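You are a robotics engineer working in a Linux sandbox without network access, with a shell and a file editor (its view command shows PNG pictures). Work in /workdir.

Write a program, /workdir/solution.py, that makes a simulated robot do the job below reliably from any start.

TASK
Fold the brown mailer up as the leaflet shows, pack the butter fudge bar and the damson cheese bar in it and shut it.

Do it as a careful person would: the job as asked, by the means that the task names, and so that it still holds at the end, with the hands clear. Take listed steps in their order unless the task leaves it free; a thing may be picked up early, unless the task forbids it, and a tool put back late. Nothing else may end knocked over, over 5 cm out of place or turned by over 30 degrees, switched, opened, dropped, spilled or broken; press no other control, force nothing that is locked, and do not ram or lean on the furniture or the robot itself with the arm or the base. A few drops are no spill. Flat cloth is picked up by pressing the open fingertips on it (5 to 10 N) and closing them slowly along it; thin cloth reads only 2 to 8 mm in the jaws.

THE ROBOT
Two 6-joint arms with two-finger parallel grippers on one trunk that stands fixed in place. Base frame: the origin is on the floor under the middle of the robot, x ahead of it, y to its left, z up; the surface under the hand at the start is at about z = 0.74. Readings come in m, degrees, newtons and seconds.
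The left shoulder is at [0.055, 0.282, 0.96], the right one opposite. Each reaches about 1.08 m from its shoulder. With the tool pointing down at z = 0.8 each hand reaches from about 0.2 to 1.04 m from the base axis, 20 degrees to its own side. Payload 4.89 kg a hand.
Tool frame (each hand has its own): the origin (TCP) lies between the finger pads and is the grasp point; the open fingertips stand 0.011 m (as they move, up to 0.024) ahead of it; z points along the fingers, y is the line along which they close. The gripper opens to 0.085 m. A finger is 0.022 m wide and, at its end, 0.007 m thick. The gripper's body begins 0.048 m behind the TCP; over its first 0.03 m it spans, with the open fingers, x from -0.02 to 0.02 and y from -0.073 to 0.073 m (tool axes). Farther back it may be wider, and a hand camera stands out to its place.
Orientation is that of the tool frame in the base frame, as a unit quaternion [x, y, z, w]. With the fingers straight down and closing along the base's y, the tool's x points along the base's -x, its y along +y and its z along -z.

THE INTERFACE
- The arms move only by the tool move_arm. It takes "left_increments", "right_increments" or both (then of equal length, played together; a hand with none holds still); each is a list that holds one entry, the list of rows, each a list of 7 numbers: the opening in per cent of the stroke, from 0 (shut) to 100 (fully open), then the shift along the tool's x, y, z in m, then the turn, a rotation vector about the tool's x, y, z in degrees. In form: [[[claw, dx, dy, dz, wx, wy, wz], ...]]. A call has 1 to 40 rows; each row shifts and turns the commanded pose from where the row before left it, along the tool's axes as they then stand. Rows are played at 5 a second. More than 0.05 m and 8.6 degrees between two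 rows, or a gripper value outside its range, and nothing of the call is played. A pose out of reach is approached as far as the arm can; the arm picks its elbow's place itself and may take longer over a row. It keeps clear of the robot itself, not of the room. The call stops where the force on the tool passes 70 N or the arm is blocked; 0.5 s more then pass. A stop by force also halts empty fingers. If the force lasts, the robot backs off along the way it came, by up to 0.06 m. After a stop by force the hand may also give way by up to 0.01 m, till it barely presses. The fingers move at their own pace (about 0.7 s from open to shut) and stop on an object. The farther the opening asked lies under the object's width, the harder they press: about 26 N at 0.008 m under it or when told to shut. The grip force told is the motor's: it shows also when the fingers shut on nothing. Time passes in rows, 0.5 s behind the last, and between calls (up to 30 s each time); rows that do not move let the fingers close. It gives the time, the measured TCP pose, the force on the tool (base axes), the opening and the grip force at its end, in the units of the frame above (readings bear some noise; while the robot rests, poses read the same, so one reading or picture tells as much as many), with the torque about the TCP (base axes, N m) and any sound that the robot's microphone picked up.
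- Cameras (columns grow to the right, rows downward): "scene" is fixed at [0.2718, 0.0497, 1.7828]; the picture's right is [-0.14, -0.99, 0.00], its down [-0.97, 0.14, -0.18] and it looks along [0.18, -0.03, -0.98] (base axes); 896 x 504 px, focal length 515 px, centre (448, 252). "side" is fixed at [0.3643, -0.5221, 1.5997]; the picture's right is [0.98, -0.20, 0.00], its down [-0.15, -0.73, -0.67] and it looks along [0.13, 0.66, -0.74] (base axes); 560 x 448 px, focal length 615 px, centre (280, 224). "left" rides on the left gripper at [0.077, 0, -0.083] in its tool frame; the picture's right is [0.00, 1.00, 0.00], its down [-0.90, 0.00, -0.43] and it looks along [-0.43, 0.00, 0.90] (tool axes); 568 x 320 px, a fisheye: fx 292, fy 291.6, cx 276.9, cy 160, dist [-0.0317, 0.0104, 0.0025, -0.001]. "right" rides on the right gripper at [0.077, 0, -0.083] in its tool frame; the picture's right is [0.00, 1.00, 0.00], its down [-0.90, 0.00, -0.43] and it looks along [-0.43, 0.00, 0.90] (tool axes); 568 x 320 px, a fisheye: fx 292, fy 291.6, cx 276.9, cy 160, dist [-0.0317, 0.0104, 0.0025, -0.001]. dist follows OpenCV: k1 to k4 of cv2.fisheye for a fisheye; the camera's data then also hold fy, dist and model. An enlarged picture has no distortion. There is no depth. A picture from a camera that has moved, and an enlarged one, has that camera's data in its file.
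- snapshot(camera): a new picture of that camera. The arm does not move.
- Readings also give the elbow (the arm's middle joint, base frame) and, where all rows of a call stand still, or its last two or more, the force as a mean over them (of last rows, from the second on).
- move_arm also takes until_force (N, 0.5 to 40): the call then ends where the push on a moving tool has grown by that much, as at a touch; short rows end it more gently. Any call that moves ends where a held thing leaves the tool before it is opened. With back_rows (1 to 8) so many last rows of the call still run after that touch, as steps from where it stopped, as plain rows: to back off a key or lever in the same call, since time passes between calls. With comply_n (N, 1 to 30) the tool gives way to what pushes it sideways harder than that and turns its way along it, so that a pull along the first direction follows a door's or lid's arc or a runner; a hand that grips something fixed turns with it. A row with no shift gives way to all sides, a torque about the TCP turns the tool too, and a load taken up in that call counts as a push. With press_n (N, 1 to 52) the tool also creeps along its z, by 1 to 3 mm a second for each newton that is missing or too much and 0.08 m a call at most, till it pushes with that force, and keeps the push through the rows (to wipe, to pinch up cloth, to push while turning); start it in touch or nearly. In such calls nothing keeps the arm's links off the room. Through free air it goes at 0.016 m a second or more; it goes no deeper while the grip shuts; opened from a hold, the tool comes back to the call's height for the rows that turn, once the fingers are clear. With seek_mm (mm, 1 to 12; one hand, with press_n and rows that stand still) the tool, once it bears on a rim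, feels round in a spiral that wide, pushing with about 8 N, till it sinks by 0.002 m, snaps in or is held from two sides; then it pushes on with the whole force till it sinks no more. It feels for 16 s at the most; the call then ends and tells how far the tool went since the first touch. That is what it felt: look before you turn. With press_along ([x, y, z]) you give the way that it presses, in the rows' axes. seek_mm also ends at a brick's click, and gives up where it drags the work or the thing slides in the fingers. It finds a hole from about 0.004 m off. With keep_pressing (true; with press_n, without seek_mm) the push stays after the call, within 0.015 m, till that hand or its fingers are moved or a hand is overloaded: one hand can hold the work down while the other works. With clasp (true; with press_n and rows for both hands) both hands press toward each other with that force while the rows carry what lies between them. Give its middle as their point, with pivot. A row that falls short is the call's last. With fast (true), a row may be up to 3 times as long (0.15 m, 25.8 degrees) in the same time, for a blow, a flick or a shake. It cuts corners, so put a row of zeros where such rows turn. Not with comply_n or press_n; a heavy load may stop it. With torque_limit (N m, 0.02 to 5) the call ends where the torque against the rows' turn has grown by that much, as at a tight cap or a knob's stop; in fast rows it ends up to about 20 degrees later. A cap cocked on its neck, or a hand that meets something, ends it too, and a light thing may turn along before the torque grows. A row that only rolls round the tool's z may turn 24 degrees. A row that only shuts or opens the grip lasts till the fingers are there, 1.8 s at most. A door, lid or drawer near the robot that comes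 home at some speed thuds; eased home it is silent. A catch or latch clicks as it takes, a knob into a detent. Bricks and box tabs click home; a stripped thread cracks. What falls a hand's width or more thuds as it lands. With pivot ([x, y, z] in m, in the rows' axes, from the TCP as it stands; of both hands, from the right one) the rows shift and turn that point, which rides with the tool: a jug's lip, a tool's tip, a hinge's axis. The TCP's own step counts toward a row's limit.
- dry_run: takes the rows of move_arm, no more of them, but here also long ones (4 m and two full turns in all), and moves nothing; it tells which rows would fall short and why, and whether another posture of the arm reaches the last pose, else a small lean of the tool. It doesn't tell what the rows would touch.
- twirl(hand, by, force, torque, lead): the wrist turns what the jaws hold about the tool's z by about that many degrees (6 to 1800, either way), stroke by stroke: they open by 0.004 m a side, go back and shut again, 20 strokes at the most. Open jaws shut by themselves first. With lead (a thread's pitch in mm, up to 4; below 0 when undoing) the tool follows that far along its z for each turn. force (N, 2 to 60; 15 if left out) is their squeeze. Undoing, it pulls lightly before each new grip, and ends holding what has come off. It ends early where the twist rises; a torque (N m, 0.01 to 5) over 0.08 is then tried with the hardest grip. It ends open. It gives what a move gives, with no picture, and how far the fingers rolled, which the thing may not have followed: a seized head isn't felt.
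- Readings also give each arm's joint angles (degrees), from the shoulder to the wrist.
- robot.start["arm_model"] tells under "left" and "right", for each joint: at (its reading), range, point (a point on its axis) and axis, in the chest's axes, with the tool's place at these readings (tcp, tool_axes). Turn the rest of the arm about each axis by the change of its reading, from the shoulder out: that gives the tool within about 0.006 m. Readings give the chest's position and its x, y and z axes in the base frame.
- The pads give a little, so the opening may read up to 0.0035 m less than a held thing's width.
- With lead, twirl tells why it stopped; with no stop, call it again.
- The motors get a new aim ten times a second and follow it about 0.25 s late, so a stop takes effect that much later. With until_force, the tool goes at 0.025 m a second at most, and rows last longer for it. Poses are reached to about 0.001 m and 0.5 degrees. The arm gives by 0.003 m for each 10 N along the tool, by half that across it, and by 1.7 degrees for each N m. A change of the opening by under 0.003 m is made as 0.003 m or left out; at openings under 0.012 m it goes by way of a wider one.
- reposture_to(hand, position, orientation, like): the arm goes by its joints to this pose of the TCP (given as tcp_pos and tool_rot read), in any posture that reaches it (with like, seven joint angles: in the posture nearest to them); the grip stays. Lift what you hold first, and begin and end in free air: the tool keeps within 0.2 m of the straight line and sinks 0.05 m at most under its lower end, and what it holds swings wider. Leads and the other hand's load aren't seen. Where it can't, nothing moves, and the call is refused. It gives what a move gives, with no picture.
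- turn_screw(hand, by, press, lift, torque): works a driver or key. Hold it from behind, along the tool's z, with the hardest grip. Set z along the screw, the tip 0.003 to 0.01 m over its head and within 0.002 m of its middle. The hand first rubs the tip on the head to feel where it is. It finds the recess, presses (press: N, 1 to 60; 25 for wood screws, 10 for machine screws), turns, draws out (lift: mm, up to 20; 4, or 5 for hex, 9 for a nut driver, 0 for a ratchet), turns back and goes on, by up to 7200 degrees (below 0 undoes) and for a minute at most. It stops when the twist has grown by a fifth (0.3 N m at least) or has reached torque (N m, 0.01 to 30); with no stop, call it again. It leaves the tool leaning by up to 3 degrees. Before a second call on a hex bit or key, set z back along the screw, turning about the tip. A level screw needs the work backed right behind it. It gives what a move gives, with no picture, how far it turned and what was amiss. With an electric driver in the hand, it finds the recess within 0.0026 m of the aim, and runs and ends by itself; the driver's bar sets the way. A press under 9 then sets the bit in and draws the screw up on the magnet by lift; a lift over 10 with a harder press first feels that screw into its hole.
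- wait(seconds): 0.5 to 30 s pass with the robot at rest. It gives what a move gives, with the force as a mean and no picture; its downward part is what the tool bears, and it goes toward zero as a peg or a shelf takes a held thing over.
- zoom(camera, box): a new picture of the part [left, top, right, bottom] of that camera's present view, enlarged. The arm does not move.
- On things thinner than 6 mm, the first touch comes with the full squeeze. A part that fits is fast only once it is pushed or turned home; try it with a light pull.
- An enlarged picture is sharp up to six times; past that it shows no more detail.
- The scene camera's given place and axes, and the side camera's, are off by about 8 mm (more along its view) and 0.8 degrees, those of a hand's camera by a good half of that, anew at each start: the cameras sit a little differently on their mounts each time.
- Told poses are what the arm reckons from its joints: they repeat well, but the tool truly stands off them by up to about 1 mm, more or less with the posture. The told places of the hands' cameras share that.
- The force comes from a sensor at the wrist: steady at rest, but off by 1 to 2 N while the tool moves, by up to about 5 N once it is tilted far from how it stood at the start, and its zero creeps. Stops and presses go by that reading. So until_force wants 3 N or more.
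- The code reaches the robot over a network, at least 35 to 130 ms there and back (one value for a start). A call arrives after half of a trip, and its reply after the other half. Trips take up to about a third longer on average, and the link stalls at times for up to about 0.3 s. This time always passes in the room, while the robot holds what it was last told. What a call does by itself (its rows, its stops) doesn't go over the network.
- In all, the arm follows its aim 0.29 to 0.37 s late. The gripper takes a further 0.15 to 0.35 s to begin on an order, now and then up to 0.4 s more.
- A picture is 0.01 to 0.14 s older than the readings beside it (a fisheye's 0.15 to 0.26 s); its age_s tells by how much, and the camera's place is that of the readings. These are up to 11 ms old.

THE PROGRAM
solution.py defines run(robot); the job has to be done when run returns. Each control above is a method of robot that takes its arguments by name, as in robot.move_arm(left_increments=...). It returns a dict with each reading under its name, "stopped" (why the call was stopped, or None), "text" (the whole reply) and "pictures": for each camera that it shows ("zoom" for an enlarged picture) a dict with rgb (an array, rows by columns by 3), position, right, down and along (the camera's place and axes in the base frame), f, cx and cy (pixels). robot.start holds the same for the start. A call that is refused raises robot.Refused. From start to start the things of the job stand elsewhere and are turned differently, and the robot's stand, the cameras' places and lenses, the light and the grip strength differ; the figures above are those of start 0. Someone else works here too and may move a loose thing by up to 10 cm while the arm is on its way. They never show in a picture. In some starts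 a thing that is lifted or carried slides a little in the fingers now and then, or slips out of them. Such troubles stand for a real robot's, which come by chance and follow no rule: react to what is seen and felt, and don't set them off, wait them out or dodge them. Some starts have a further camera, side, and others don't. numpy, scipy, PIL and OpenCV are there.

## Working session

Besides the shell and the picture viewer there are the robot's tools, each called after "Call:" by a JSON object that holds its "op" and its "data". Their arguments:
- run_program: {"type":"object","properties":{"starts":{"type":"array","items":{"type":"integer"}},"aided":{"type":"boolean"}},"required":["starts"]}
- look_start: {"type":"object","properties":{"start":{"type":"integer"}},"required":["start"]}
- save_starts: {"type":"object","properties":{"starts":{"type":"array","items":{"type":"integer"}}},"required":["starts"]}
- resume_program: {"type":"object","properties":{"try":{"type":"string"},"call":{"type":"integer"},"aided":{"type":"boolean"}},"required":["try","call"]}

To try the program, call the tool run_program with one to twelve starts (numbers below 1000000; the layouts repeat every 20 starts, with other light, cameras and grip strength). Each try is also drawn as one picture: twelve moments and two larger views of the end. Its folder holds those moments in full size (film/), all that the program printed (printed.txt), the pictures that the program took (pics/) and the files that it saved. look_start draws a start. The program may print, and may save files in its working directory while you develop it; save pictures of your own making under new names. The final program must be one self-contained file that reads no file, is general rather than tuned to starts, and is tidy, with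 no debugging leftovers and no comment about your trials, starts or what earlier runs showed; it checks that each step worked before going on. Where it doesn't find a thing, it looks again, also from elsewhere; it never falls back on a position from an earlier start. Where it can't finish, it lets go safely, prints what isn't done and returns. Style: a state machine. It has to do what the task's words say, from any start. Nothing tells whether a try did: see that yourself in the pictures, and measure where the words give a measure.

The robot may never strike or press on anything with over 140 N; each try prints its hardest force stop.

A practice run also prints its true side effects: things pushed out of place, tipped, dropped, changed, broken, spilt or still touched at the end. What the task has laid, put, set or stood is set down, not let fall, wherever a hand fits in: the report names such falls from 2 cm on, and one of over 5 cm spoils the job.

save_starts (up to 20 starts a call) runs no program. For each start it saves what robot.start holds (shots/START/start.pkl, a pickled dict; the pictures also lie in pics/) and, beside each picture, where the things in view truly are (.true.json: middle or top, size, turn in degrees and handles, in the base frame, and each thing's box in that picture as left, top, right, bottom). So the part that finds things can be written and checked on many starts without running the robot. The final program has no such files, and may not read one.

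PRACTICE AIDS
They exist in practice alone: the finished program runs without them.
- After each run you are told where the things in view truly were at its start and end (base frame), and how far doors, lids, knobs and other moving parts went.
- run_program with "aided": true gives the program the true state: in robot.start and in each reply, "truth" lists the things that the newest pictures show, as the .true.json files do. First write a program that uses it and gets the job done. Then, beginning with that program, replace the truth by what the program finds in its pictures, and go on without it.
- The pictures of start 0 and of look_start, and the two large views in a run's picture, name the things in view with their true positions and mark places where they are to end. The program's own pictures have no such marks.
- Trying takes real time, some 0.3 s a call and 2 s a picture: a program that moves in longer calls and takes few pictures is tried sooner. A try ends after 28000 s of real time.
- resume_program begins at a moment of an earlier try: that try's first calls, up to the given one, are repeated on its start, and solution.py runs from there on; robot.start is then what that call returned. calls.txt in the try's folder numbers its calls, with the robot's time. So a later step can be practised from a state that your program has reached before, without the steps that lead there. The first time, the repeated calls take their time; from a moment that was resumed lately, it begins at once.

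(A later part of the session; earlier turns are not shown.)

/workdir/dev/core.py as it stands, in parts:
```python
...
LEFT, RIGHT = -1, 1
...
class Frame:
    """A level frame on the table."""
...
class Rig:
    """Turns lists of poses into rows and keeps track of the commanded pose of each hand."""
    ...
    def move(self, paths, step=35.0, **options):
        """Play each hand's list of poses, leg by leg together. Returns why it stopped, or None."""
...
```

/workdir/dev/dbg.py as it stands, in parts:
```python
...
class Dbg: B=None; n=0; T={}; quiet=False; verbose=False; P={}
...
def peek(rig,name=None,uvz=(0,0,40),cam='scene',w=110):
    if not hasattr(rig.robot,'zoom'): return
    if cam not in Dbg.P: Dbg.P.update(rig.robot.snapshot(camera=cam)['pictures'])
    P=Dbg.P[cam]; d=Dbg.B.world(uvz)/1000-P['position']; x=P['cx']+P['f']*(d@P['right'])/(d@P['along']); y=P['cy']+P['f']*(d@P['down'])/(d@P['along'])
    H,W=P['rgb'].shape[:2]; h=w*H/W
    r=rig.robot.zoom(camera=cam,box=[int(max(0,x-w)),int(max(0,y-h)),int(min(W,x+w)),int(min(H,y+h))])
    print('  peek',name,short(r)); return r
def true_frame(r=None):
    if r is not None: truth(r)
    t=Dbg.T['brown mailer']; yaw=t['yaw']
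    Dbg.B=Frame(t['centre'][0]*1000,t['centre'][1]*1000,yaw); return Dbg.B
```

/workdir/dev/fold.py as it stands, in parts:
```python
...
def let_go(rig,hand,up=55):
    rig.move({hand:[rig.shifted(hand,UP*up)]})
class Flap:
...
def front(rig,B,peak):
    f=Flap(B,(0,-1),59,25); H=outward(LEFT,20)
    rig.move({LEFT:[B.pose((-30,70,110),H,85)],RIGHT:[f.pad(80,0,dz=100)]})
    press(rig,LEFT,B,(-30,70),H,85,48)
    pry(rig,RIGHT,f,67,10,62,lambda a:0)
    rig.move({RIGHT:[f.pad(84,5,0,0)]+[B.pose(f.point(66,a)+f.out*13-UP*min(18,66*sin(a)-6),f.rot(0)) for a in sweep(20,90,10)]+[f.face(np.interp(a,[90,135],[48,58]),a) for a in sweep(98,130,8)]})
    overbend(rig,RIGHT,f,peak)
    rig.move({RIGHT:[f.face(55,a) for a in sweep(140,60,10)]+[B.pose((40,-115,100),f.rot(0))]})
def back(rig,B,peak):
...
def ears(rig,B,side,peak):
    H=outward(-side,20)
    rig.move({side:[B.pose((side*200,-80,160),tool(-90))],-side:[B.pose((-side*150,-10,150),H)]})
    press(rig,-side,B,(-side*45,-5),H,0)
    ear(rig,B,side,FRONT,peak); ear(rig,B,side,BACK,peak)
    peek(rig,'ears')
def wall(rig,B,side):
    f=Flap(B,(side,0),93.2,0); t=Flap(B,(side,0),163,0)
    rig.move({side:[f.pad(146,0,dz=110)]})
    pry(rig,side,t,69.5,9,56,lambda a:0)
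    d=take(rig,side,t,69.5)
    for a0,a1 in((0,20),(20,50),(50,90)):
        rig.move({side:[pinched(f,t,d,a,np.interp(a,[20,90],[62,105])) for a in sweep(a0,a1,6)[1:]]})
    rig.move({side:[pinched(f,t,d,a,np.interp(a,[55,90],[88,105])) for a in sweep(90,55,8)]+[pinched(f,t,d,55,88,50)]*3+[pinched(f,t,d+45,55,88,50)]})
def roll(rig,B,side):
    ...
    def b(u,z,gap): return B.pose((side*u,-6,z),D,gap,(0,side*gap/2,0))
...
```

```bash
cd /workdir && cat dev/core.py
```

```text
import collections

import cv2
import numpy as np
from scipy import ndimage, optimize
from scipy.spatial.transform import Rotation

# Lengths are in millimetres, angles in degrees and forces in newtons.
TABLE = 740.0
STROKE = 85.0
LEFT, RIGHT = -1, 1
NAME = {LEFT: "left", RIGHT: "right"}
UP = np.array([0.0, 0.0, 1.0])

Pose = collections.namedtuple("Pose", "pos rot gap")


class Failed(Exception):
    """A step did not do what it should."""


def sin(angle):
    return np.sin(np.radians(angle))


def cos(angle):
    return np.cos(np.radians(angle))


def wrap(angle):
    return (angle + 180.0) % 360.0 - 180.0


def norm(vector):
    return float(np.linalg.norm(vector))


def turn(rotvec):
    return cv2.Rodrigues(np.radians(np.asarray(rotvec, float)))[0]


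def turn_between(a, b):
    return np.degrees(Rotation.from_matrix(a.T @ b).as_rotvec())


def sweep(first, last, step):
    return np.linspace(first, last, int(np.ceil(abs(last - first) / step)) + 1)


def tool(camera, lean=(0, 0)):
    """Fingers down, the camera side facing a heading, the body leaning toward the two level axes."""
    x = np.array([cos(camera), sin(camera), 0.0])
    return turn([-lean[1], lean[0], 0]) @ np.column_stack([x, np.cross(-UP, x), -UP])


def finger_reach(gap):
    """How far the fingertips stand ahead of the TCP at this opening."""
    return 57.2 * np.sqrt(1 - ((gap / 2 - 5.6) / 57.5) ** 2) - 33.5


class Frame:
    """A level frame on the table."""

    def __init__(self, x, y, yaw, z=TABLE):
        self.origin = np.array([x, y, z], float)
        self.yaw = float(yaw)
        self.axes = turn([0, 0, yaw])

    def world(self, point):
        return self.origin + np.asarray(point, float) @ self.axes.T

    def local(self, point):
        return (np.asarray(point, float) - self.origin) @ self.axes

    def pose(self, point, rot, gap=0.0, offset=(0, 0, 0)):
        """The pose that puts the spot at `offset` (tool axes) from between the fingertips on `point`."""
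        rot = self.axes @ rot
        return Pose(self.world(point) - rot @ (np.add(offset, UP * finger_reach(gap))), rot, gap)


class Rig:
    """Turns lists of poses into rows and keeps track of the commanded pose of each hand."""

    def __init__(self, robot):
        self.robot = robot
        self.reply = robot.start
        self.aim = {hand: self.measured(hand) for hand in NAME}

    def reading(self, hand, name):
        return np.array(self.reply[f"{NAME[hand]}_{name}"], float)

    def measured(self, hand):
        rot = Rotation.from_quat(self.reading(hand, "tool_rot")).as_matrix()
        return Pose(self.reading(hand, "tcp_pos") * 1000, rot, float(self.reading(hand, "opening")) * 1000)

    def tip(self, hand):
        pose = self.measured(hand)
        return pose.pos + pose.rot[:, 2] * finger_reach(pose.gap)

    def force(self, hand):
        return self.reading(hand, "contact_force")

    def shifted(self, hand, shift, gap=None):
        pose = self.aim[hand]
        return Pose(pose.pos + shift, pose.rot, pose.gap if gap is None else gap)

    def move(self, paths, step=35.0, **options):
        """Play each hand's list of poses, leg by leg together. Returns why it stopped, or None."""
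        rows = {hand: [] for hand in paths}
        for leg in range(max(map(len, paths.values()))):
            goals = {hand: path[min(leg, len(path) - 1)] for hand, path in paths.items()}
            turns = {hand: turn_between(self.aim[hand].rot, goal.rot) for hand, goal in goals.items()}
            count = max(max(norm(goal.pos - self.aim[hand].pos) / step, norm(turns[hand]) / 8.4, 1)
                        for hand, goal in goals.items())
            count = int(np.ceil(count))
            for hand, goal in goals.items():
                rot, spin = self.aim[hand].rot, turns[hand] / count
                shift = (goal.pos - self.aim[hand].pos) / count / 1000
                claw = float(np.clip(goal.gap / STROKE * 100, 0, 100))
                for _ in range(count):
                    rows[hand].append([claw, *(rot.T @ shift).tolist(), *spin.tolist()])
                    rot = rot @ turn(spin)
                self.aim[hand] = goal
        for first in range(0, len(next(iter(rows.values()))), 40):
            calls = {f"{NAME[hand]}_increments": [rows[hand][first:first + 40]] for hand in rows}
            self.reply = self.robot.move_arm(**calls, **options)
            if self.reply["stopped"]:
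                break
        for hand in NAME:
            now, aim = self.measured(hand), self.aim[hand]
            astray = norm(now.pos - aim.pos) > 3.0 + norm(self.force(hand)) or norm(turn_between(now.rot, aim.rot)) > 5
            if self.reply["stopped"] or astray:
                self.aim[hand] = now._replace(gap=aim.gap)
        return self.reply["stopped"]

    def touch(self, hand, shift, force=4.0):
        """Creep along `shift` until something is felt."""
        return self.move({hand: [self.shifted(hand, shift)]}, step=3.0, until_force=force)
```

```bash
cd /workdir && cat dev/fold.py && cat dev/e6.py && cat dev/dbg.py && cat mk.sh l.sh last.sh
```

```text
FRONT, BACK = -1, 1
FINGER = np.array([(x * a, y * b, z) for x, y, z in ((11, 6.5, 0), (7.5, 13, -6)) for a in (1, -1) for b in (1, -1)])
def quiet(f):
    def g(*a,**k):
        q=Dbg.quiet; Dbg.quiet=True; r=f(*a,**k); Dbg.quiet=q; return r
    return g
def outward(side, lean=0, lean_v=0): return tool(90-90*side,(side*lean,lean_v))
def against(box, point, normal, rot):
    normal=np.asarray(normal,float)
    return box.pose(np.add(point,normal*np.max(-FINGER@rot.T@normal)),rot)
@quiet
def press(rig, hand, box, spot, rot, gap, force=42, above=90):
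    rig.move({hand:[box.pose((*spot,above),rot,gap),box.pose((*spot,18),rot,gap)]})
    rig.touch(hand,-UP*22,5)
    rig.move({hand:[rig.aim[hand]]*8},press_n=force,press_along=(-rig.aim[hand].rot[2]).tolist(),keep_pressing=True)
@quiet
def let_go(rig,hand,up=55):
    rig.move({hand:[rig.shifted(hand,UP*up)]})
class Flap:
    """A panel that turns about a level hinge; `out` points from the hinge to its flat free end."""
    def __init__(s,box,out,hinge,along):
        s.box=box; s.out=np.array([*out,0.]); s.hinge=hinge; s.along=np.array([along*abs(out[1]),along*abs(out[0]),0.])
        s.camera=0 if out[1] else -90
    def point(s,r,a): return s.along+s.out*(s.hinge+r*cos(a))+UP*(1.5+r*sin(a))
    def rot(s,lean): return tool(s.camera,s.out[:2]*lean)
    def pad(s,r,a,lean=6,gap=60,dz=0):
        rot=s.rot(lean); return s.box.pose(s.point(r,a)+UP*dz,rot,gap,(0,np.sign(rot[:,1]@s.out)*gap/2,0))
    def where(s,pose,gap=60):
        y=pose.rot[:,1]*np.sign(pose.rot[:,1]@s.box.axes@s.out); p=s.box.local(pose.pos+y*gap/2+pose.rot[:,2]*finger_reach(gap))
        return p@s.out,p[2]
    def face(s,r,a,lean=0):
        n=s.out*sin(a)-UP*cos(a); return against(s.box,s.point(r,a)+1.5*n,n,s.rot(lean))
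@quiet
def engage(rig,hand,f,length,push):
    V=f.box.axes@f.out
    rig.move({hand:[f.pad(length+7,0,dz=30),f.pad(length+7,0,dz=6)]})
    rig.touch(hand,-UP*12,3)
    rig.move({hand:[rig.shifted(hand,-V*(6+push/3)+UP*.2)]*3},step=4)
    for _ in range(6):
        miss=push-rig.force(hand)@V
        if abs(miss)<max(.7,push/7): break
        rig.move({hand:[rig.shifted(hand,-V*(miss/2.2 if miss<push-1.2 else max(2,miss/2.2)))]*3})
    f.hinge=f.where(rig.measured(hand))[0]-length
    r,z=f.where(rig.aim[hand]); return r-f.hinge,z-1.5
def pry(rig,hand,f,length,push,top,shrink):
    r,dz=engage(rig,hand,f,length,push)
    step=np.degrees(6/length)
    rig.move({hand:[f.pad(r-shrink(a),a,dz=dz) for a in sweep(0,top,step)[1:]]})
    rig.move({hand:[f.pad(length+2,top*.85),f.pad(length+10,top*.6),f.pad(length+14,top*.3)]})
def pinched(f,t,depth,a,b,gap=0):
    """Tool on the end flap, which stands at b, while the panels before it stand at a."""
    p=f.point(t.hinge-f.hinge,a)+depth*(f.out*cos(b)+UP*sin(b))
    return f.box.pose(p,f.rot(90-b),gap)
def take(rig,hand,t,length,b=62,deep=24):
    def at(a,back=0,gap=60):
        lean=np.interp(a,[20,b],[8,90-b]); p=t.point(length,a)+t.out*(1.5*sin(a)+back)-deep*(t.out*sin(lean)+UP*cos(lean)); p[2]=max(p[2],2.2)
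        return t.box.pose(p,t.rot(lean),gap,(0,np.sign(t.rot(0)[:,1]@t.out)*gap/2,0))
    rig.move({hand:[at(20,12)]+[at(a) for a in sweep(20,b,7)]+[at(b,0,g) for g in(45,30,15,3)]+[pinched(t,t,length-deep,0,b)]*4})
    return length-deep
def overbend(rig,hand,f,peak,arm=47):
    at=lambda a:f.face(arm/-cos(a),a)
    rig.move({hand:[at(a) for a in sweep(137,peak,4)]+[at(peak)]*2})
    miss=rig.measured(hand).pos[2]-at(peak).pos[2]
    rig.move({hand:[rig.shifted(hand,-UP*np.clip(miss,0,6))]*3})
def front(rig,B,peak):
    f=Flap(B,(0,-1),59,25); H=outward(LEFT,20)
    rig.move({LEFT:[B.pose((-30,70,110),H,85)],RIGHT:[f.pad(80,0,dz=100)]})
    press(rig,LEFT,B,(-30,70),H,85,48)
    pry(rig,RIGHT,f,67,10,62,lambda a:0)
    rig.move({RIGHT:[f.pad(84,5,0,0)]+[B.pose(f.point(66,a)+f.out*13-UP*min(18,66*sin(a)-6),f.rot(0)) for a in sweep(20,90,10)]+[f.face(np.interp(a,[90,135],[48,58]),a) for a in sweep(98,130,8)]})
    overbend(rig,RIGHT,f,peak)
    rig.move({RIGHT:[f.face(55,a) for a in sweep(140,60,10)]+[B.pose((40,-115,100),f.rot(0))]})
def back(rig,B,peak):
    f=Flap(B,(0,1),59,20); t=Flap(B,(0,1),241,25); H=outward(LEFT,20)
    let_go(rig,LEFT,40)
    rig.move({RIGHT:[B.pose((170,-60,120),f.rot(0)),B.pose((170,200,120),f.rot(0)),f.pad(251,0,dz=90)]})
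    press(rig,LEFT,B,(-30,180),H,85,above=45)
    pry(rig,RIGHT,t,62,9,58,lambda a:0)
    d=take(rig,RIGHT,t,62)
    let_go(rig,LEFT,70); H=outward(LEFT,25)
    press(rig,LEFT,B,(-190,0),H,85,above=70)
    for a0,a1 in((0,20),(20,50),(50,90),(90,125)):
        rig.move({RIGHT:[pinched(f,t,d,a,np.interp(a,[30,90],[62,90])) for a in sweep(a0,a1,4)[1:]]})
    rig.move({RIGHT:[pinched(f,t,d,a,90) for a in sweep(125,75,6)]+[pinched(f,t,d,75,90,45)]*3+[pinched(f,t,d+45,75,90,45)]})
    rig.move({RIGHT:[f.pad(280,60,15,0),f.pad(245,52,15,0)]+[f.face(205,a,15) for a in sweep(58,95,6)]})
    rig.move({RIGHT:[f.face(r,a,15) for r,a in zip(np.linspace(205,140,8),np.linspace(100,135,8))]+[f.face(r,a,l) for r,a,l in((110,136,10),(85,135,5),(62,135,0))]})
    overbend(rig,RIGHT,f,peak)
    rig.move({RIGHT:[f.face(r,a,l) for r,a,l in((60,135,0),(90,125,10),(140,115,15),(190,105,15),(220,95,15),(225,80,15),(235,68,15))]+[B.pose((60,150,280),f.rot(0)),B.pose((220,100,260),f.rot(0))]})
    let_go(rig,LEFT,100)
def ear(rig,B,side,end,peak):
    def at(a,r=44):
        lean=(side*np.interp(a,[60,150],[45,0]) if end==BACK else side*np.interp(a,[60,130],[20,0]), -np.interp(a,[30,120],[0,24]) if end==BACK else 0)
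        d=np.array([side*cos(a),-end*sin(a),0]); n=np.array([side*sin(a),end*cos(a),0])
        return against(B,np.array([side*90,end*59,18])+d*r+n*1.5,n,tool(-90,lean))
    a0=-62
    up=lambda p,d:p._replace(pos=p.pos-p.rot[:,2]*d)
    rig.move({side:[up(at(a0),110),at(a0)]})
    rig.move({side:[at(a) for a in sweep(a0,peak,10)]+[at(peak)]*2})
    rig.move({side:[at(a) for a in sweep(peak,70,12)]+[up(at(70),110)]})
def ears(rig,B,side,peak):
    H=outward(-side,20)
    rig.move({side:[B.pose((side*200,-80,160),tool(-90))],-side:[B.pose((-side*150,-10,150),H)]})
    press(rig,-side,B,(-side*45,-5),H,0)
    ear(rig,B,side,FRONT,peak); ear(rig,B,side,BACK,peak)
    peek(rig,'ears')
def wall(rig,B,side):
    f=Flap(B,(side,0),93.2,0); t=Flap(B,(side,0),163,0)
    rig.move({side:[f.pad(146,0,dz=110)]})
    pry(rig,side,t,69.5,9,56,lambda a:0)
    d=take(rig,side,t,69.5)
    for a0,a1 in((0,20),(20,50),(50,90)):
        rig.move({side:[pinched(f,t,d,a,np.interp(a,[20,90],[62,105])) for a in sweep(a0,a1,6)[1:]]})
    rig.move({side:[pinched(f,t,d,a,np.interp(a,[55,90],[88,105])) for a in sweep(90,55,8)]+[pinched(f,t,d,55,88,50)]*3+[pinched(f,t,d+45,55,88,50)]})
def roll(rig,B,side):
    D=tool(-90)
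    def b(u,z,gap): return B.pose((side*u,-6,z),D,gap,(0,side*gap/2,0))
    rig.move({side:[b(175,145,62),b(172,95,62),b(140,100,62),b(120,108,62),b(95,112,62),b(75,110,62)]})
    rig.move({side:[b(90-46*cos(a),70+46*sin(a),62) for a in sweep(60,0,10)]})
    rig.move({side:[b(u,z,g) for u,z,g in((44,60,60),(46,50,54),(50,42,46),(55,35,41),(61,29,35),(67,25,29))]})
    for u,g in((74,22),(79,17),(82,14),(84,0)):
        rig.move({side:[b(min(u,84) if g else 90,24,g)]*3})
    peek(rig,'pinch')
    rig.move({side:[B.pose((side*90,-6,24),D,30)]*3+[B.pose((side*90,-6,110),D,30)]})
def run(robot):
    rig=Rig(robot); B=Dbg.B=Frame(483,-24,-85); Dbg.P=robot.start['pictures']
    front(rig,B,152); back(rig,B,152)
    B=true_frame(peek(rig) or rig.reply)
    ears(rig,B,RIGHT,165); let_go(rig,LEFT,110)
    ears(rig,B,LEFT,165)
    wall(rig,B,LEFT)
    roll(rig,B,LEFT)

# ---- dev logging
np.set_printoptions(precision=1, suppress=True, linewidth=200)
class Dbg: B=None; n=0; T={}; quiet=False; verbose=False; P={}
def truth(r):
    for t in r.get('truth',[]): Dbg.T[t['name'].replace('brown mailer ','')]=t
    return {t['name'].replace('brown mailer ',''):t for t in r.get('truth',[])}
def short(r):
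    T=truth(r); B=Dbg.B
    ab=lambda n:''.join(w[0] for w in n.split()).upper()
    o=' '.join(ab(n)+f"{t['now']:.0f}" for n,t in sorted(T.items()) if 'now' in t and abs(t['now'])>1.5)
    if 'brown mailer' in T and B:
        t=T['brown mailer']; c=B.local(np.array(t['centre'])*1000); o+=f" @{c[0]:.0f},{c[1]:.0f},{c[2]:.0f} y{wrap(t['yaw']-B.yaw):.0f}"+(f" t{t['tilt']}" if t['tilt'] else '')
    return o
_move=Rig.move
def _logged(s,paths,*a,**k):
    want={h:p[-1] for h,p in paths.items()}
    st=_move(s,paths,*a,**k); B=Dbg.B; f=lambda v:','.join(f'{x:.0f}' for x in v); Dbg.n+=1
    if B is None or Dbg.quiet: return st
    o=f"{s.reply['time']:.0f}s"
    for h in NAME:
        if h not in paths: o+=f' [{NAME[h][0]}F{s.force(h)[2]:.0f}]' if norm(s.force(h))>3 else ''; continue
        m=s.measured(h); e=B.axes.T@(m.pos-s.aim[h].pos); F=B.axes.T@s.force(h)
        o+=f" {NAME[h][0]}({f(B.local(s.tip(h)))})"+(f" e{f(e)}" if norm(e)>1.6 else '')+(' F'+','.join(f'{x:.1f}' for x in F) if norm(F)>1.3 else '')+(f" o{m.gap:.0f}" if m.gap>1 else '')
    if Dbg.verbose or (st and not k.get('until_force')): print('   TEXT',' / '.join(l for l in s.reply['text'].split('\n') if not l.startswith(('left_','right_','time','chest')))[:700])
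    if st: o+=' STOP '+('touch' if 'as much as was asked' in st or st=='touch' else st[:150])
    snd=[l for l in s.reply.get('text','').split('\n') if 'sound' in l.lower() or 'heard' in l.lower()]
    print(o,'|',short(s.reply),*snd,' '.join(f'{k}={v:.0f}' for k,v in s.reply.get('hits',{}).items() if not('_pad' in k and 'table' not in k and k.count('_pad')==1 and v<25)))
    return st
Rig.move=_logged
def peek(rig,name=None,uvz=(0,0,40),cam='scene',w=110):
    if not hasattr(rig.robot,'zoom'): return
    if cam not in Dbg.P: Dbg.P.update(rig.robot.snapshot(camera=cam)['pictures'])
    P=Dbg.P[cam]; d=Dbg.B.world(uvz)/1000-P['position']; x=P['cx']+P['f']*(d@P['right'])/(d@P['along']); y=P['cy']+P['f']*(d@P['down'])/(d@P['along'])
    H,W=P['rgb'].shape[:2]; h=w*H/W
    r=rig.robot.zoom(camera=cam,box=[int(max(0,x-w)),int(max(0,y-h)),int(min(W,x+w)),int(min(H,y+h))])
    print('  peek',name,short(r)); return r
def true_frame(r=None):
    if r is not None: truth(r)
    t=Dbg.T['brown mailer']; yaw=t['yaw']
    Dbg.B=Frame(t['centre'][0]*1000,t['centre'][1]*1000,yaw); return Dbg.B
#!/bin/sh
cd /workdir/dev && cat core.py dbg.py "$@" > ../solution.py
#!/bin/sh
# l.sh files [python kwargs] [film args]
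cd /workdir; python3 -c "
import sys; sys.path.insert(0,'dev'); import loc
S=loc.go('$1',(.483,-.024),-85,bars=((.5,.42,0),(.5,-.45,0)),**dict($2))
a=[$3]
if a: S.film('pics/f.png',a[0],min(a[1],S.d.time),8,at=(.483+(a[5] if len(a)>5 else 0),-.024+(a[6] if len(a)>6 else 0),.82),span=a[4],views=((a[2],a[3]),))
" | cut -c1-200
#!/bin/bash
date; cd /workdir; d=$(ls -d runs/* | tail -1); echo $d; cut -c1-${1:-250} $d/printed.txt
```

```bash
cd /workdir && python3 - <<'E'
s=open('dev/fold.py').read()
s=s.replace("rig.move({side:[b(175,145,62),b(172,95,62),b(140,100,62),b(120,108,62),b(95,112,62),b(75,110,62)]})",
"rig.move({side:[b(205,150,62),b(200,92,62),b(175,96,62),b(150,110,62),b(120,116,62),b(95,116,62),b(75,112,62)]})")
open('dev/fold.py','w').write(s)
open('dev/e7.py','w').write('''
def run(robot):
    rig=Rig(robot); B=Dbg.B=Frame(483,-24,-85); Dbg.P=robot.start['pictures']
    Dbg.quiet=True
    front(rig,B,152); back(rig,B,152)
    B=true_frame(peek(rig) or rig.reply)
    ears(rig,B,RIGHT,165); let_go(rig,LEFT,110)
    ears(rig,B,LEFT,165)
    Dbg.quiet=False
    wall(rig,B,LEFT)
    roll(rig,B,LEFT)
''')
E
nproc; free -g | head -2; time ./l.sh fold.py,e7.py stiff=1.2
```

```text
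2
               total        used        free      shared  buff/cache   available
Mem:               3           0           3           0           0           3
158s l(-209,0,115) o60 [rF43] | BW82 FW84 LBE89 LFE89 RBE94 RFE89 @2,-4,1 y-3 
166s l(-171,-1,61) e-3,-0,2 F-7.6,-1.2,6.3 o60 [rF43] | BW82 FW84 LBE89 LFE89 LIW12 LWT42 RBE94 RFE89 @3,-4,1 y-3 
167s l(-211,-0,29) o60 [rF43] | BW82 FW84 LBE89 LFE89 LWT17 RBE94 RFE89 @3,-4,1 y-3 
171s l(-177,-0,41) e4,-0,-0 F9.9,-0.7,-0.5 o3 [rF43] | BW82 FW84 LBE89 LFE89 LIW14 LOW7 LWT40 RBE94 RFE89 @2,-4,1 y-3 
173s l(-173,-0,62) e4,-0,-3 F11.6,-1.0,-7.0 o3 [rF43] | BW82 FW84 LBE89 LFE89 LIW8 LOW23 LWT29 RBE94 RFE89 @1,-4,1 y-3 
174s l(-142,-1,94) e2,-1,-4 F4.7,-2.8,-8.7 o3 [rF43] | BW82 FW84 LBE89 LFE89 LIW5 LOW50 LWT24 RBE94 RFE89 @1,-4,2 y-3 
176s l(-82,-2,109) e-1,-2,-4 F-2.4,-5.1,-8.5 o2 [rF42] | BW82 FW84 LBE90 LFE90 LOW89 LWT16 RBE94 RFE89 @1,-2,2 y-3 
179s l(-135,-0,147) o50 [rF43] | BW82 FW84 LBE89 LFE89 LOW45 LWT17 RBE94 RFE89 @1,-3,1 y-3 
182s l(-107,-6,112) o62 [rF43] | BW82 FW84 LBE91 LFE91 LIW5 LOW90 LWT28 RBE94 RFE89 @1,-3,1 y-3 left_backb|left_inner_wall=1
184s l(-75,-6,71) F-1.0,-0.1,3.1 o62 [rF42] | BW83 FW83 LBE99 LFE98 LIW10 LOW91 LWT78 RBE94 RFE89 @1,-3,1 y-3 left_backb|left_inner_wall=2 lid|right_cb=0
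185s l(-81,-6,26) F1.2,0.3,3.0 o29 [rF42] | BW83 FW84 LBE90 LFE90 LIW80 LOW89 LWT79 L-2 RBE94 RFE89 @2,-3,1 y-3 lid|right_cb=3
187s l(-84,-6,25) F1.9,0.4,1.5 o22 [rF42] | BW83 FW84 LBE90 LFE90 LIW90 LOW89 LWT77 L-2 RBE94 RFE89 @1,-3,1 y-3 lid|right_cb=2
188s l(-86,-6,24) F2.5,0.2,0.9 o17 [rF42] | BW83 FW84 LBE90 LFE90 LIW97 LOW89 LWT75 L-2 RBE94 RFE89 @1,-3,1 y-3 lid|right_cb=3
189s l(-88,-6,24) F2.7,0.1,0.4 o14 [rF42] | BW83 FW84 LBE90 LFE90 LIW102 LOW89 LWT75 L-2 RBE94 RFE89 @1,-3,1 y-3 lid|right_cb=3
190s l(-89,-6,24) F1.3,-0.5,1.0 o10 [rF42] | BW84 FW85 LBE90 LFE90 LIW91 LOW89 LWT90 L-4 RBE94 RFE89 @1,-3,1 y-3 lid|right_cb=5
192s l(-90,-6,110) o30 [rF42] | BW84 FW86 LBE90 LFE90 LIW90 LOW89 LWT89 L-4 RBE94 RFE89 @1,-3,1 y-3 lid|right_cb=5
real	0m18.598s
user	0m18.528s
sys	0m0.152s
```

```bash
cd /workdir && cat > dev/e6.py <<'E'

def run(robot):
    rig=Rig(robot); B=Dbg.B=Frame(483,-24,-85); Dbg.P=robot.start['pictures']
    front(rig,B,152); back(rig,B,152)
    B=true_frame(peek(rig,'walls') or rig.reply)
    ears(rig,B,RIGHT,165); let_go(rig,LEFT,110)
    ears(rig,B,LEFT,165)
    wall(rig,B,LEFT)
    peek(rig,'wall',(-90,0,40),'side')
    roll(rig,B,LEFT)
    peek(rig,'rolled',(-60,0,40),'side')
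    peek(rig,'rolled',(-60,0,40))
E
./mk.sh fold.py e6.py
```

```text
(no output)
```

Call:
{"op": "run_program", "data": {"starts": [11], "aided": true}}

```text
start 11: the program ran to its end; ended at 204 s after 88 calls; force stops 1, the hardest at 135 N; side effects: sweet box is still touched; sweet box left inner is still touched; picture: runs/018_start11/film.png
truly, at the start (base frame, m): brown mailer middle [0.483, -0.024, 0.741], turned -85.0 degrees; butter fudge bar middle [0.408, 0.266, 0.75], turned -41.0 degrees; brown mailer inside top [0.487, -0.024, 0.743], turned -85.0 degrees; damson cheese bar middle [0.669, -0.449, 0.75], turned 62.0 degrees; brown mailer left back ear middle [0.563, 0.1, 0.741], turned to 0.0 degrees (shut 90.0, open 0.0); brown mailer left wall top middle [0.468, 0.139, 0.741], turned to 0.0 degrees (shut 90.0, open 0.0); brown mailer left inner wall middle [0.465, 0.175, 0.741], turned to 0.0 degrees (shut 90.0, open 0.0); brown mailer left outer wall middle [0.472, 0.102, 0.741], turned to -0.0 degrees (shut 90.0, open 0.0); brown mailer left lid wing middle [0.656, 0.099, 0.741], turned to 0.0 degrees (shut 90.0, open 0.0); brown mailer left front ear middle [0.382, 0.083, 0.741], turned to -0.0 degrees (shut 90.0, open 0.0); brown mailer back wall middle [0.575, -0.016, 0.741], turned to -0.0 degrees (shut 90.0, open 0.0); brown mailer right inner wall middle [0.502, -0.224, 0.741], turned to 0.0 degrees (shut 90.0, open 0.0); brown mailer lid middle [0.666, -0.008, 0.741], turned to -0.0 degrees (shut 90.0, open 0.0); brown mailer right wall top middle [0.498, -0.188, 0.741], turned to 0.0 degrees (shut 90.0, open 0.0); brown mailer right back ear middle [0.585, -0.132, 0.741], turned to 0.0 degrees (shut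 90.0, open 0.0); brown mailer front wall middle [0.391, -0.033, 0.741], turned to 0.0 degrees (shut 90.0, open 0.0)
truly, at the end (base frame, m): brown mailer middle [0.487, -0.024, 0.741], turned -80.0 degrees; butter fudge bar middle [0.408, 0.266, 0.75], turned -41.0 degrees; brown mailer inside top [0.491, -0.023, 0.743], turned -80.0 degrees; damson cheese bar middle [0.669, -0.449, 0.75], turned 62.0 degrees; brown mailer left inner wall middle [0.476, 0.044, 0.844], turned to 17.6 degrees (shut 90.0, open 0.0); brown mailer left wall top middle [0.473, 0.06, 0.812], turned to 2.7 degrees (shut 90.0, open 0.0); brown mailer right outer wall middle [0.508, -0.149, 0.742], turned to 0.3 degrees (shut 90.0, open 0.0); brown mailer front wall middle [0.398, -0.039, 0.751], turned to 16.5 degrees (shut 90.0, open 0.0); brown mailer left outer wall middle [0.472, 0.064, 0.775], turned to 97.0 degrees (shut 90.0, open 0.0); brown mailer right front ear middle [0.418, -0.153, 0.751], turned to 1.3 degrees (shut 90.0, open 0.0); brown mailer right wall top middle [0.515, -0.185, 0.742], turned to 0.0 degrees (shut 90.0, open 0.0); brown mailer back wall middle [0.578, -0.008, 0.75], turned to 14.0 degrees (shut 90.0, open 0.0); brown mailer right back ear middle [0.595, -0.123, 0.75], turned to 1.3 degrees (shut 90.0, open 0.0); brown mailer left lid wing middle [0.598, 0.104, 0.815], turned to -0.0 degrees (shut 90.0, open 0.0); brown mailer tuck flap middle [0.597, -0.005, 0.889], turned to 62.2 degrees (shut 90.0, open 0.0); brown mailer left front ear middle [0.379, 0.076, 0.751], turned to 1.1 degrees (shut 90.0, open 0.0)
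truly, parts that move: brown mailer left back ear turns from 90 (shut) to 0 (open) degrees: 0 at the start, -0.3 to 0.3 on the way, -0.3 at the end; brown mailer left wall top turns from 90 (shut) to 0 (open) degrees: 0 at the start, -0.4 to 15.4 on the way, 2.7 at the end; brown mailer left inner wall turns from 90 (shut) to 0 (open) degrees: 0 at the start, 0 to 42.4 on the way, 17.6 at the end; brown mailer left outer wall turns from 90 (shut) to 0 (open) degrees: -0 at the start, -0 to 135.4 on the way, 97 at the end; brown mailer left lid wing turns from 90 (shut) to 0 (open) degrees: 0 at the start, 0 to 0.5 on the way, -0 at the end; brown mailer left front ear turns from 90 (shut) to 0 (open) degrees: -0 at the start, -1.2 to 1.1 on the way, 1.1 at the end; brown mailer back wall turns from 90 (shut) to 0 (open) degrees: -0 at the start, -0 to 117.4 on the way, 14 at the end; brown mailer right inner wall turns from 90 (shut) to 0 (open) degrees: 0 at the start, 0 to 0 on the way, 0 at the end
r(185,3,100) F2.5,-2.9,-2.8 | BW14 FW17 L72 @-2,5,1 y3 
  peek ears BW14 FW17 L72 @-2,5,1 y3
132s l(-200,-80,159) r(149,-10,149) F0.6,-1.2,-1.4 | FW17 TF62 @-2,5,1 y3 
141s l(-95,-106,18) [rF42] | BW14 FW14 @-2,5,1 y3 
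147s l(-51,-34,18) [rF42] | BW14 FW16 @-2,5,1 y3 
151s l(-151,-23,123) F1.5,0.6,-0.6 [rF41] | BW14 FW16 L72 @-2,5,1 y3 
153s l(-95,106,18) F0.8,1.0,0.2 [rF41] | BW11 FW16 L70 @-2,5,1 y3 
159s l(-51,36,18) F-2.1,0.7,-0.5 [rF42] | BW14 FW16 L70 @-2,5,1 y3 
162s l(-185,3,100) [rF41] | BW14 FW16 L70 @-2,5,1 y3 
  peek ears BW14 FW16 L70 @-2,5,1 y3
164s l(-209,0,115) o60 [rF41] | BW14 FW16 L70 @-2,5,1 y3 
172s l(-172,1,61) e-2,1,1 F-4.3,3.5,3.3 o61 [rF41] | BW14 FW16 LIW42 LWT15 @-2,5,1 y3 
173s l(-214,-0,29) o60 [rF42] | BW14 FW16 LIW16 @-2,5,1 y3 
182s l(-181,-0,41) e3,-0,-1 F12.4,1.3,-0.2 o4 [rF42] | BW14 FW16 LIW36 LOW12 LWT11 @-2,5,1 y3 
183s l(-175,-1,63) e5,-1,-3 F16.0,3.1,-9.5 o4 [rF43] | BW14 FW17 LIW27 LOW25 LWT7 @-2,5,4 y4 t1 
185s l(-145,-0,97) e1,-0,-3 F5.5,3.7,-9.8 o4 [rF44] | BW14 FW17 LIW21 LOW51 LWT5 ROW3 @-3,5,6 y4 t3 
187s l(-83,1,112) e-2,1,-4 F-3.4,8.6,-8.9 o5 [rF44] | BW14 FW17 LIW10 LOW92 RBE2 ROW3 TF62 @-3,3,6 y5 t3 
   TEXT left joints allow a turn about the tool's z of: [200.0, -140.0] / stops so far: 1, the hardest at 135 N / stopped in row 8 (right hand): the force on the tool passed its limit at 135 N (the readings are from after the stop); the commanded pose is now the measured one
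189s l(-134,-0,105) o50 [rF4] STOP stopped in row 8 (right hand): the force on the tool passed its limit at 135 N (the readings are from after the stop); the commanded pose is now the m | BW15 FW17 LIW20 LOW52 LWT4 @-2,4,1 y5 
  peek wall BW15 FW17 LIW20 LOW52 LWT4 @-2,4,1 y5
192s l(-106,-6,111) o62 [rF3] | BW15 FW17 LIW23 LOW94 LWT6 @-2,4,1 y5 
194s l(-75,-6,70) o62 [rF3] | BW15 FW17 LIW23 LOW125 LWT6 @-2,4,1 y5 
196s l(-81,-6,26) F-1.7,0.2,4.2 o30 [rF3] | BW13 FW14 LIW18 LOW135 LWT3 @-2,4,1 y5 
197s l(-86,-6,23) F-2.2,-0.6,1.1 o22 [rF3] | BW14 FW16 LIW18 LOW134 LWT3 @-2,4,1 y5 
199s l(-88,-6,24) F-1.7,0.0,0.1 o17 [rF2] | BW14 FW16 LIW18 LOW133 LWT3 @0,5,1 y5 
200s l(-89,-6,24) F-0.3,0.4,1.3 o14 [rF3] | BW14 FW16 LIW18 LOW132 LWT3 @0,5,1 y5 
201s l(-91,-6,24) [rF2] | BW14 FW16 LIW18 LOW118 LWT3 @0,5,1 y5 
  peek pinch BW14 FW16 LIW18 LOW118 LWT3 @0,5,1 y5
204s l(-90,-6,109) o30 [rF3] | BW14 FW16 LIW18 LOW97 LWT3 TF62 @1,5,1 y5 
  peek rolled BW14 FW16 LIW18 LOW97 LWT3 TF62 @1,5,1 y5
  peek rolled BW14 FW16 LIW18 LOW97 LWT3 TF62 @1,5,1 y5
```

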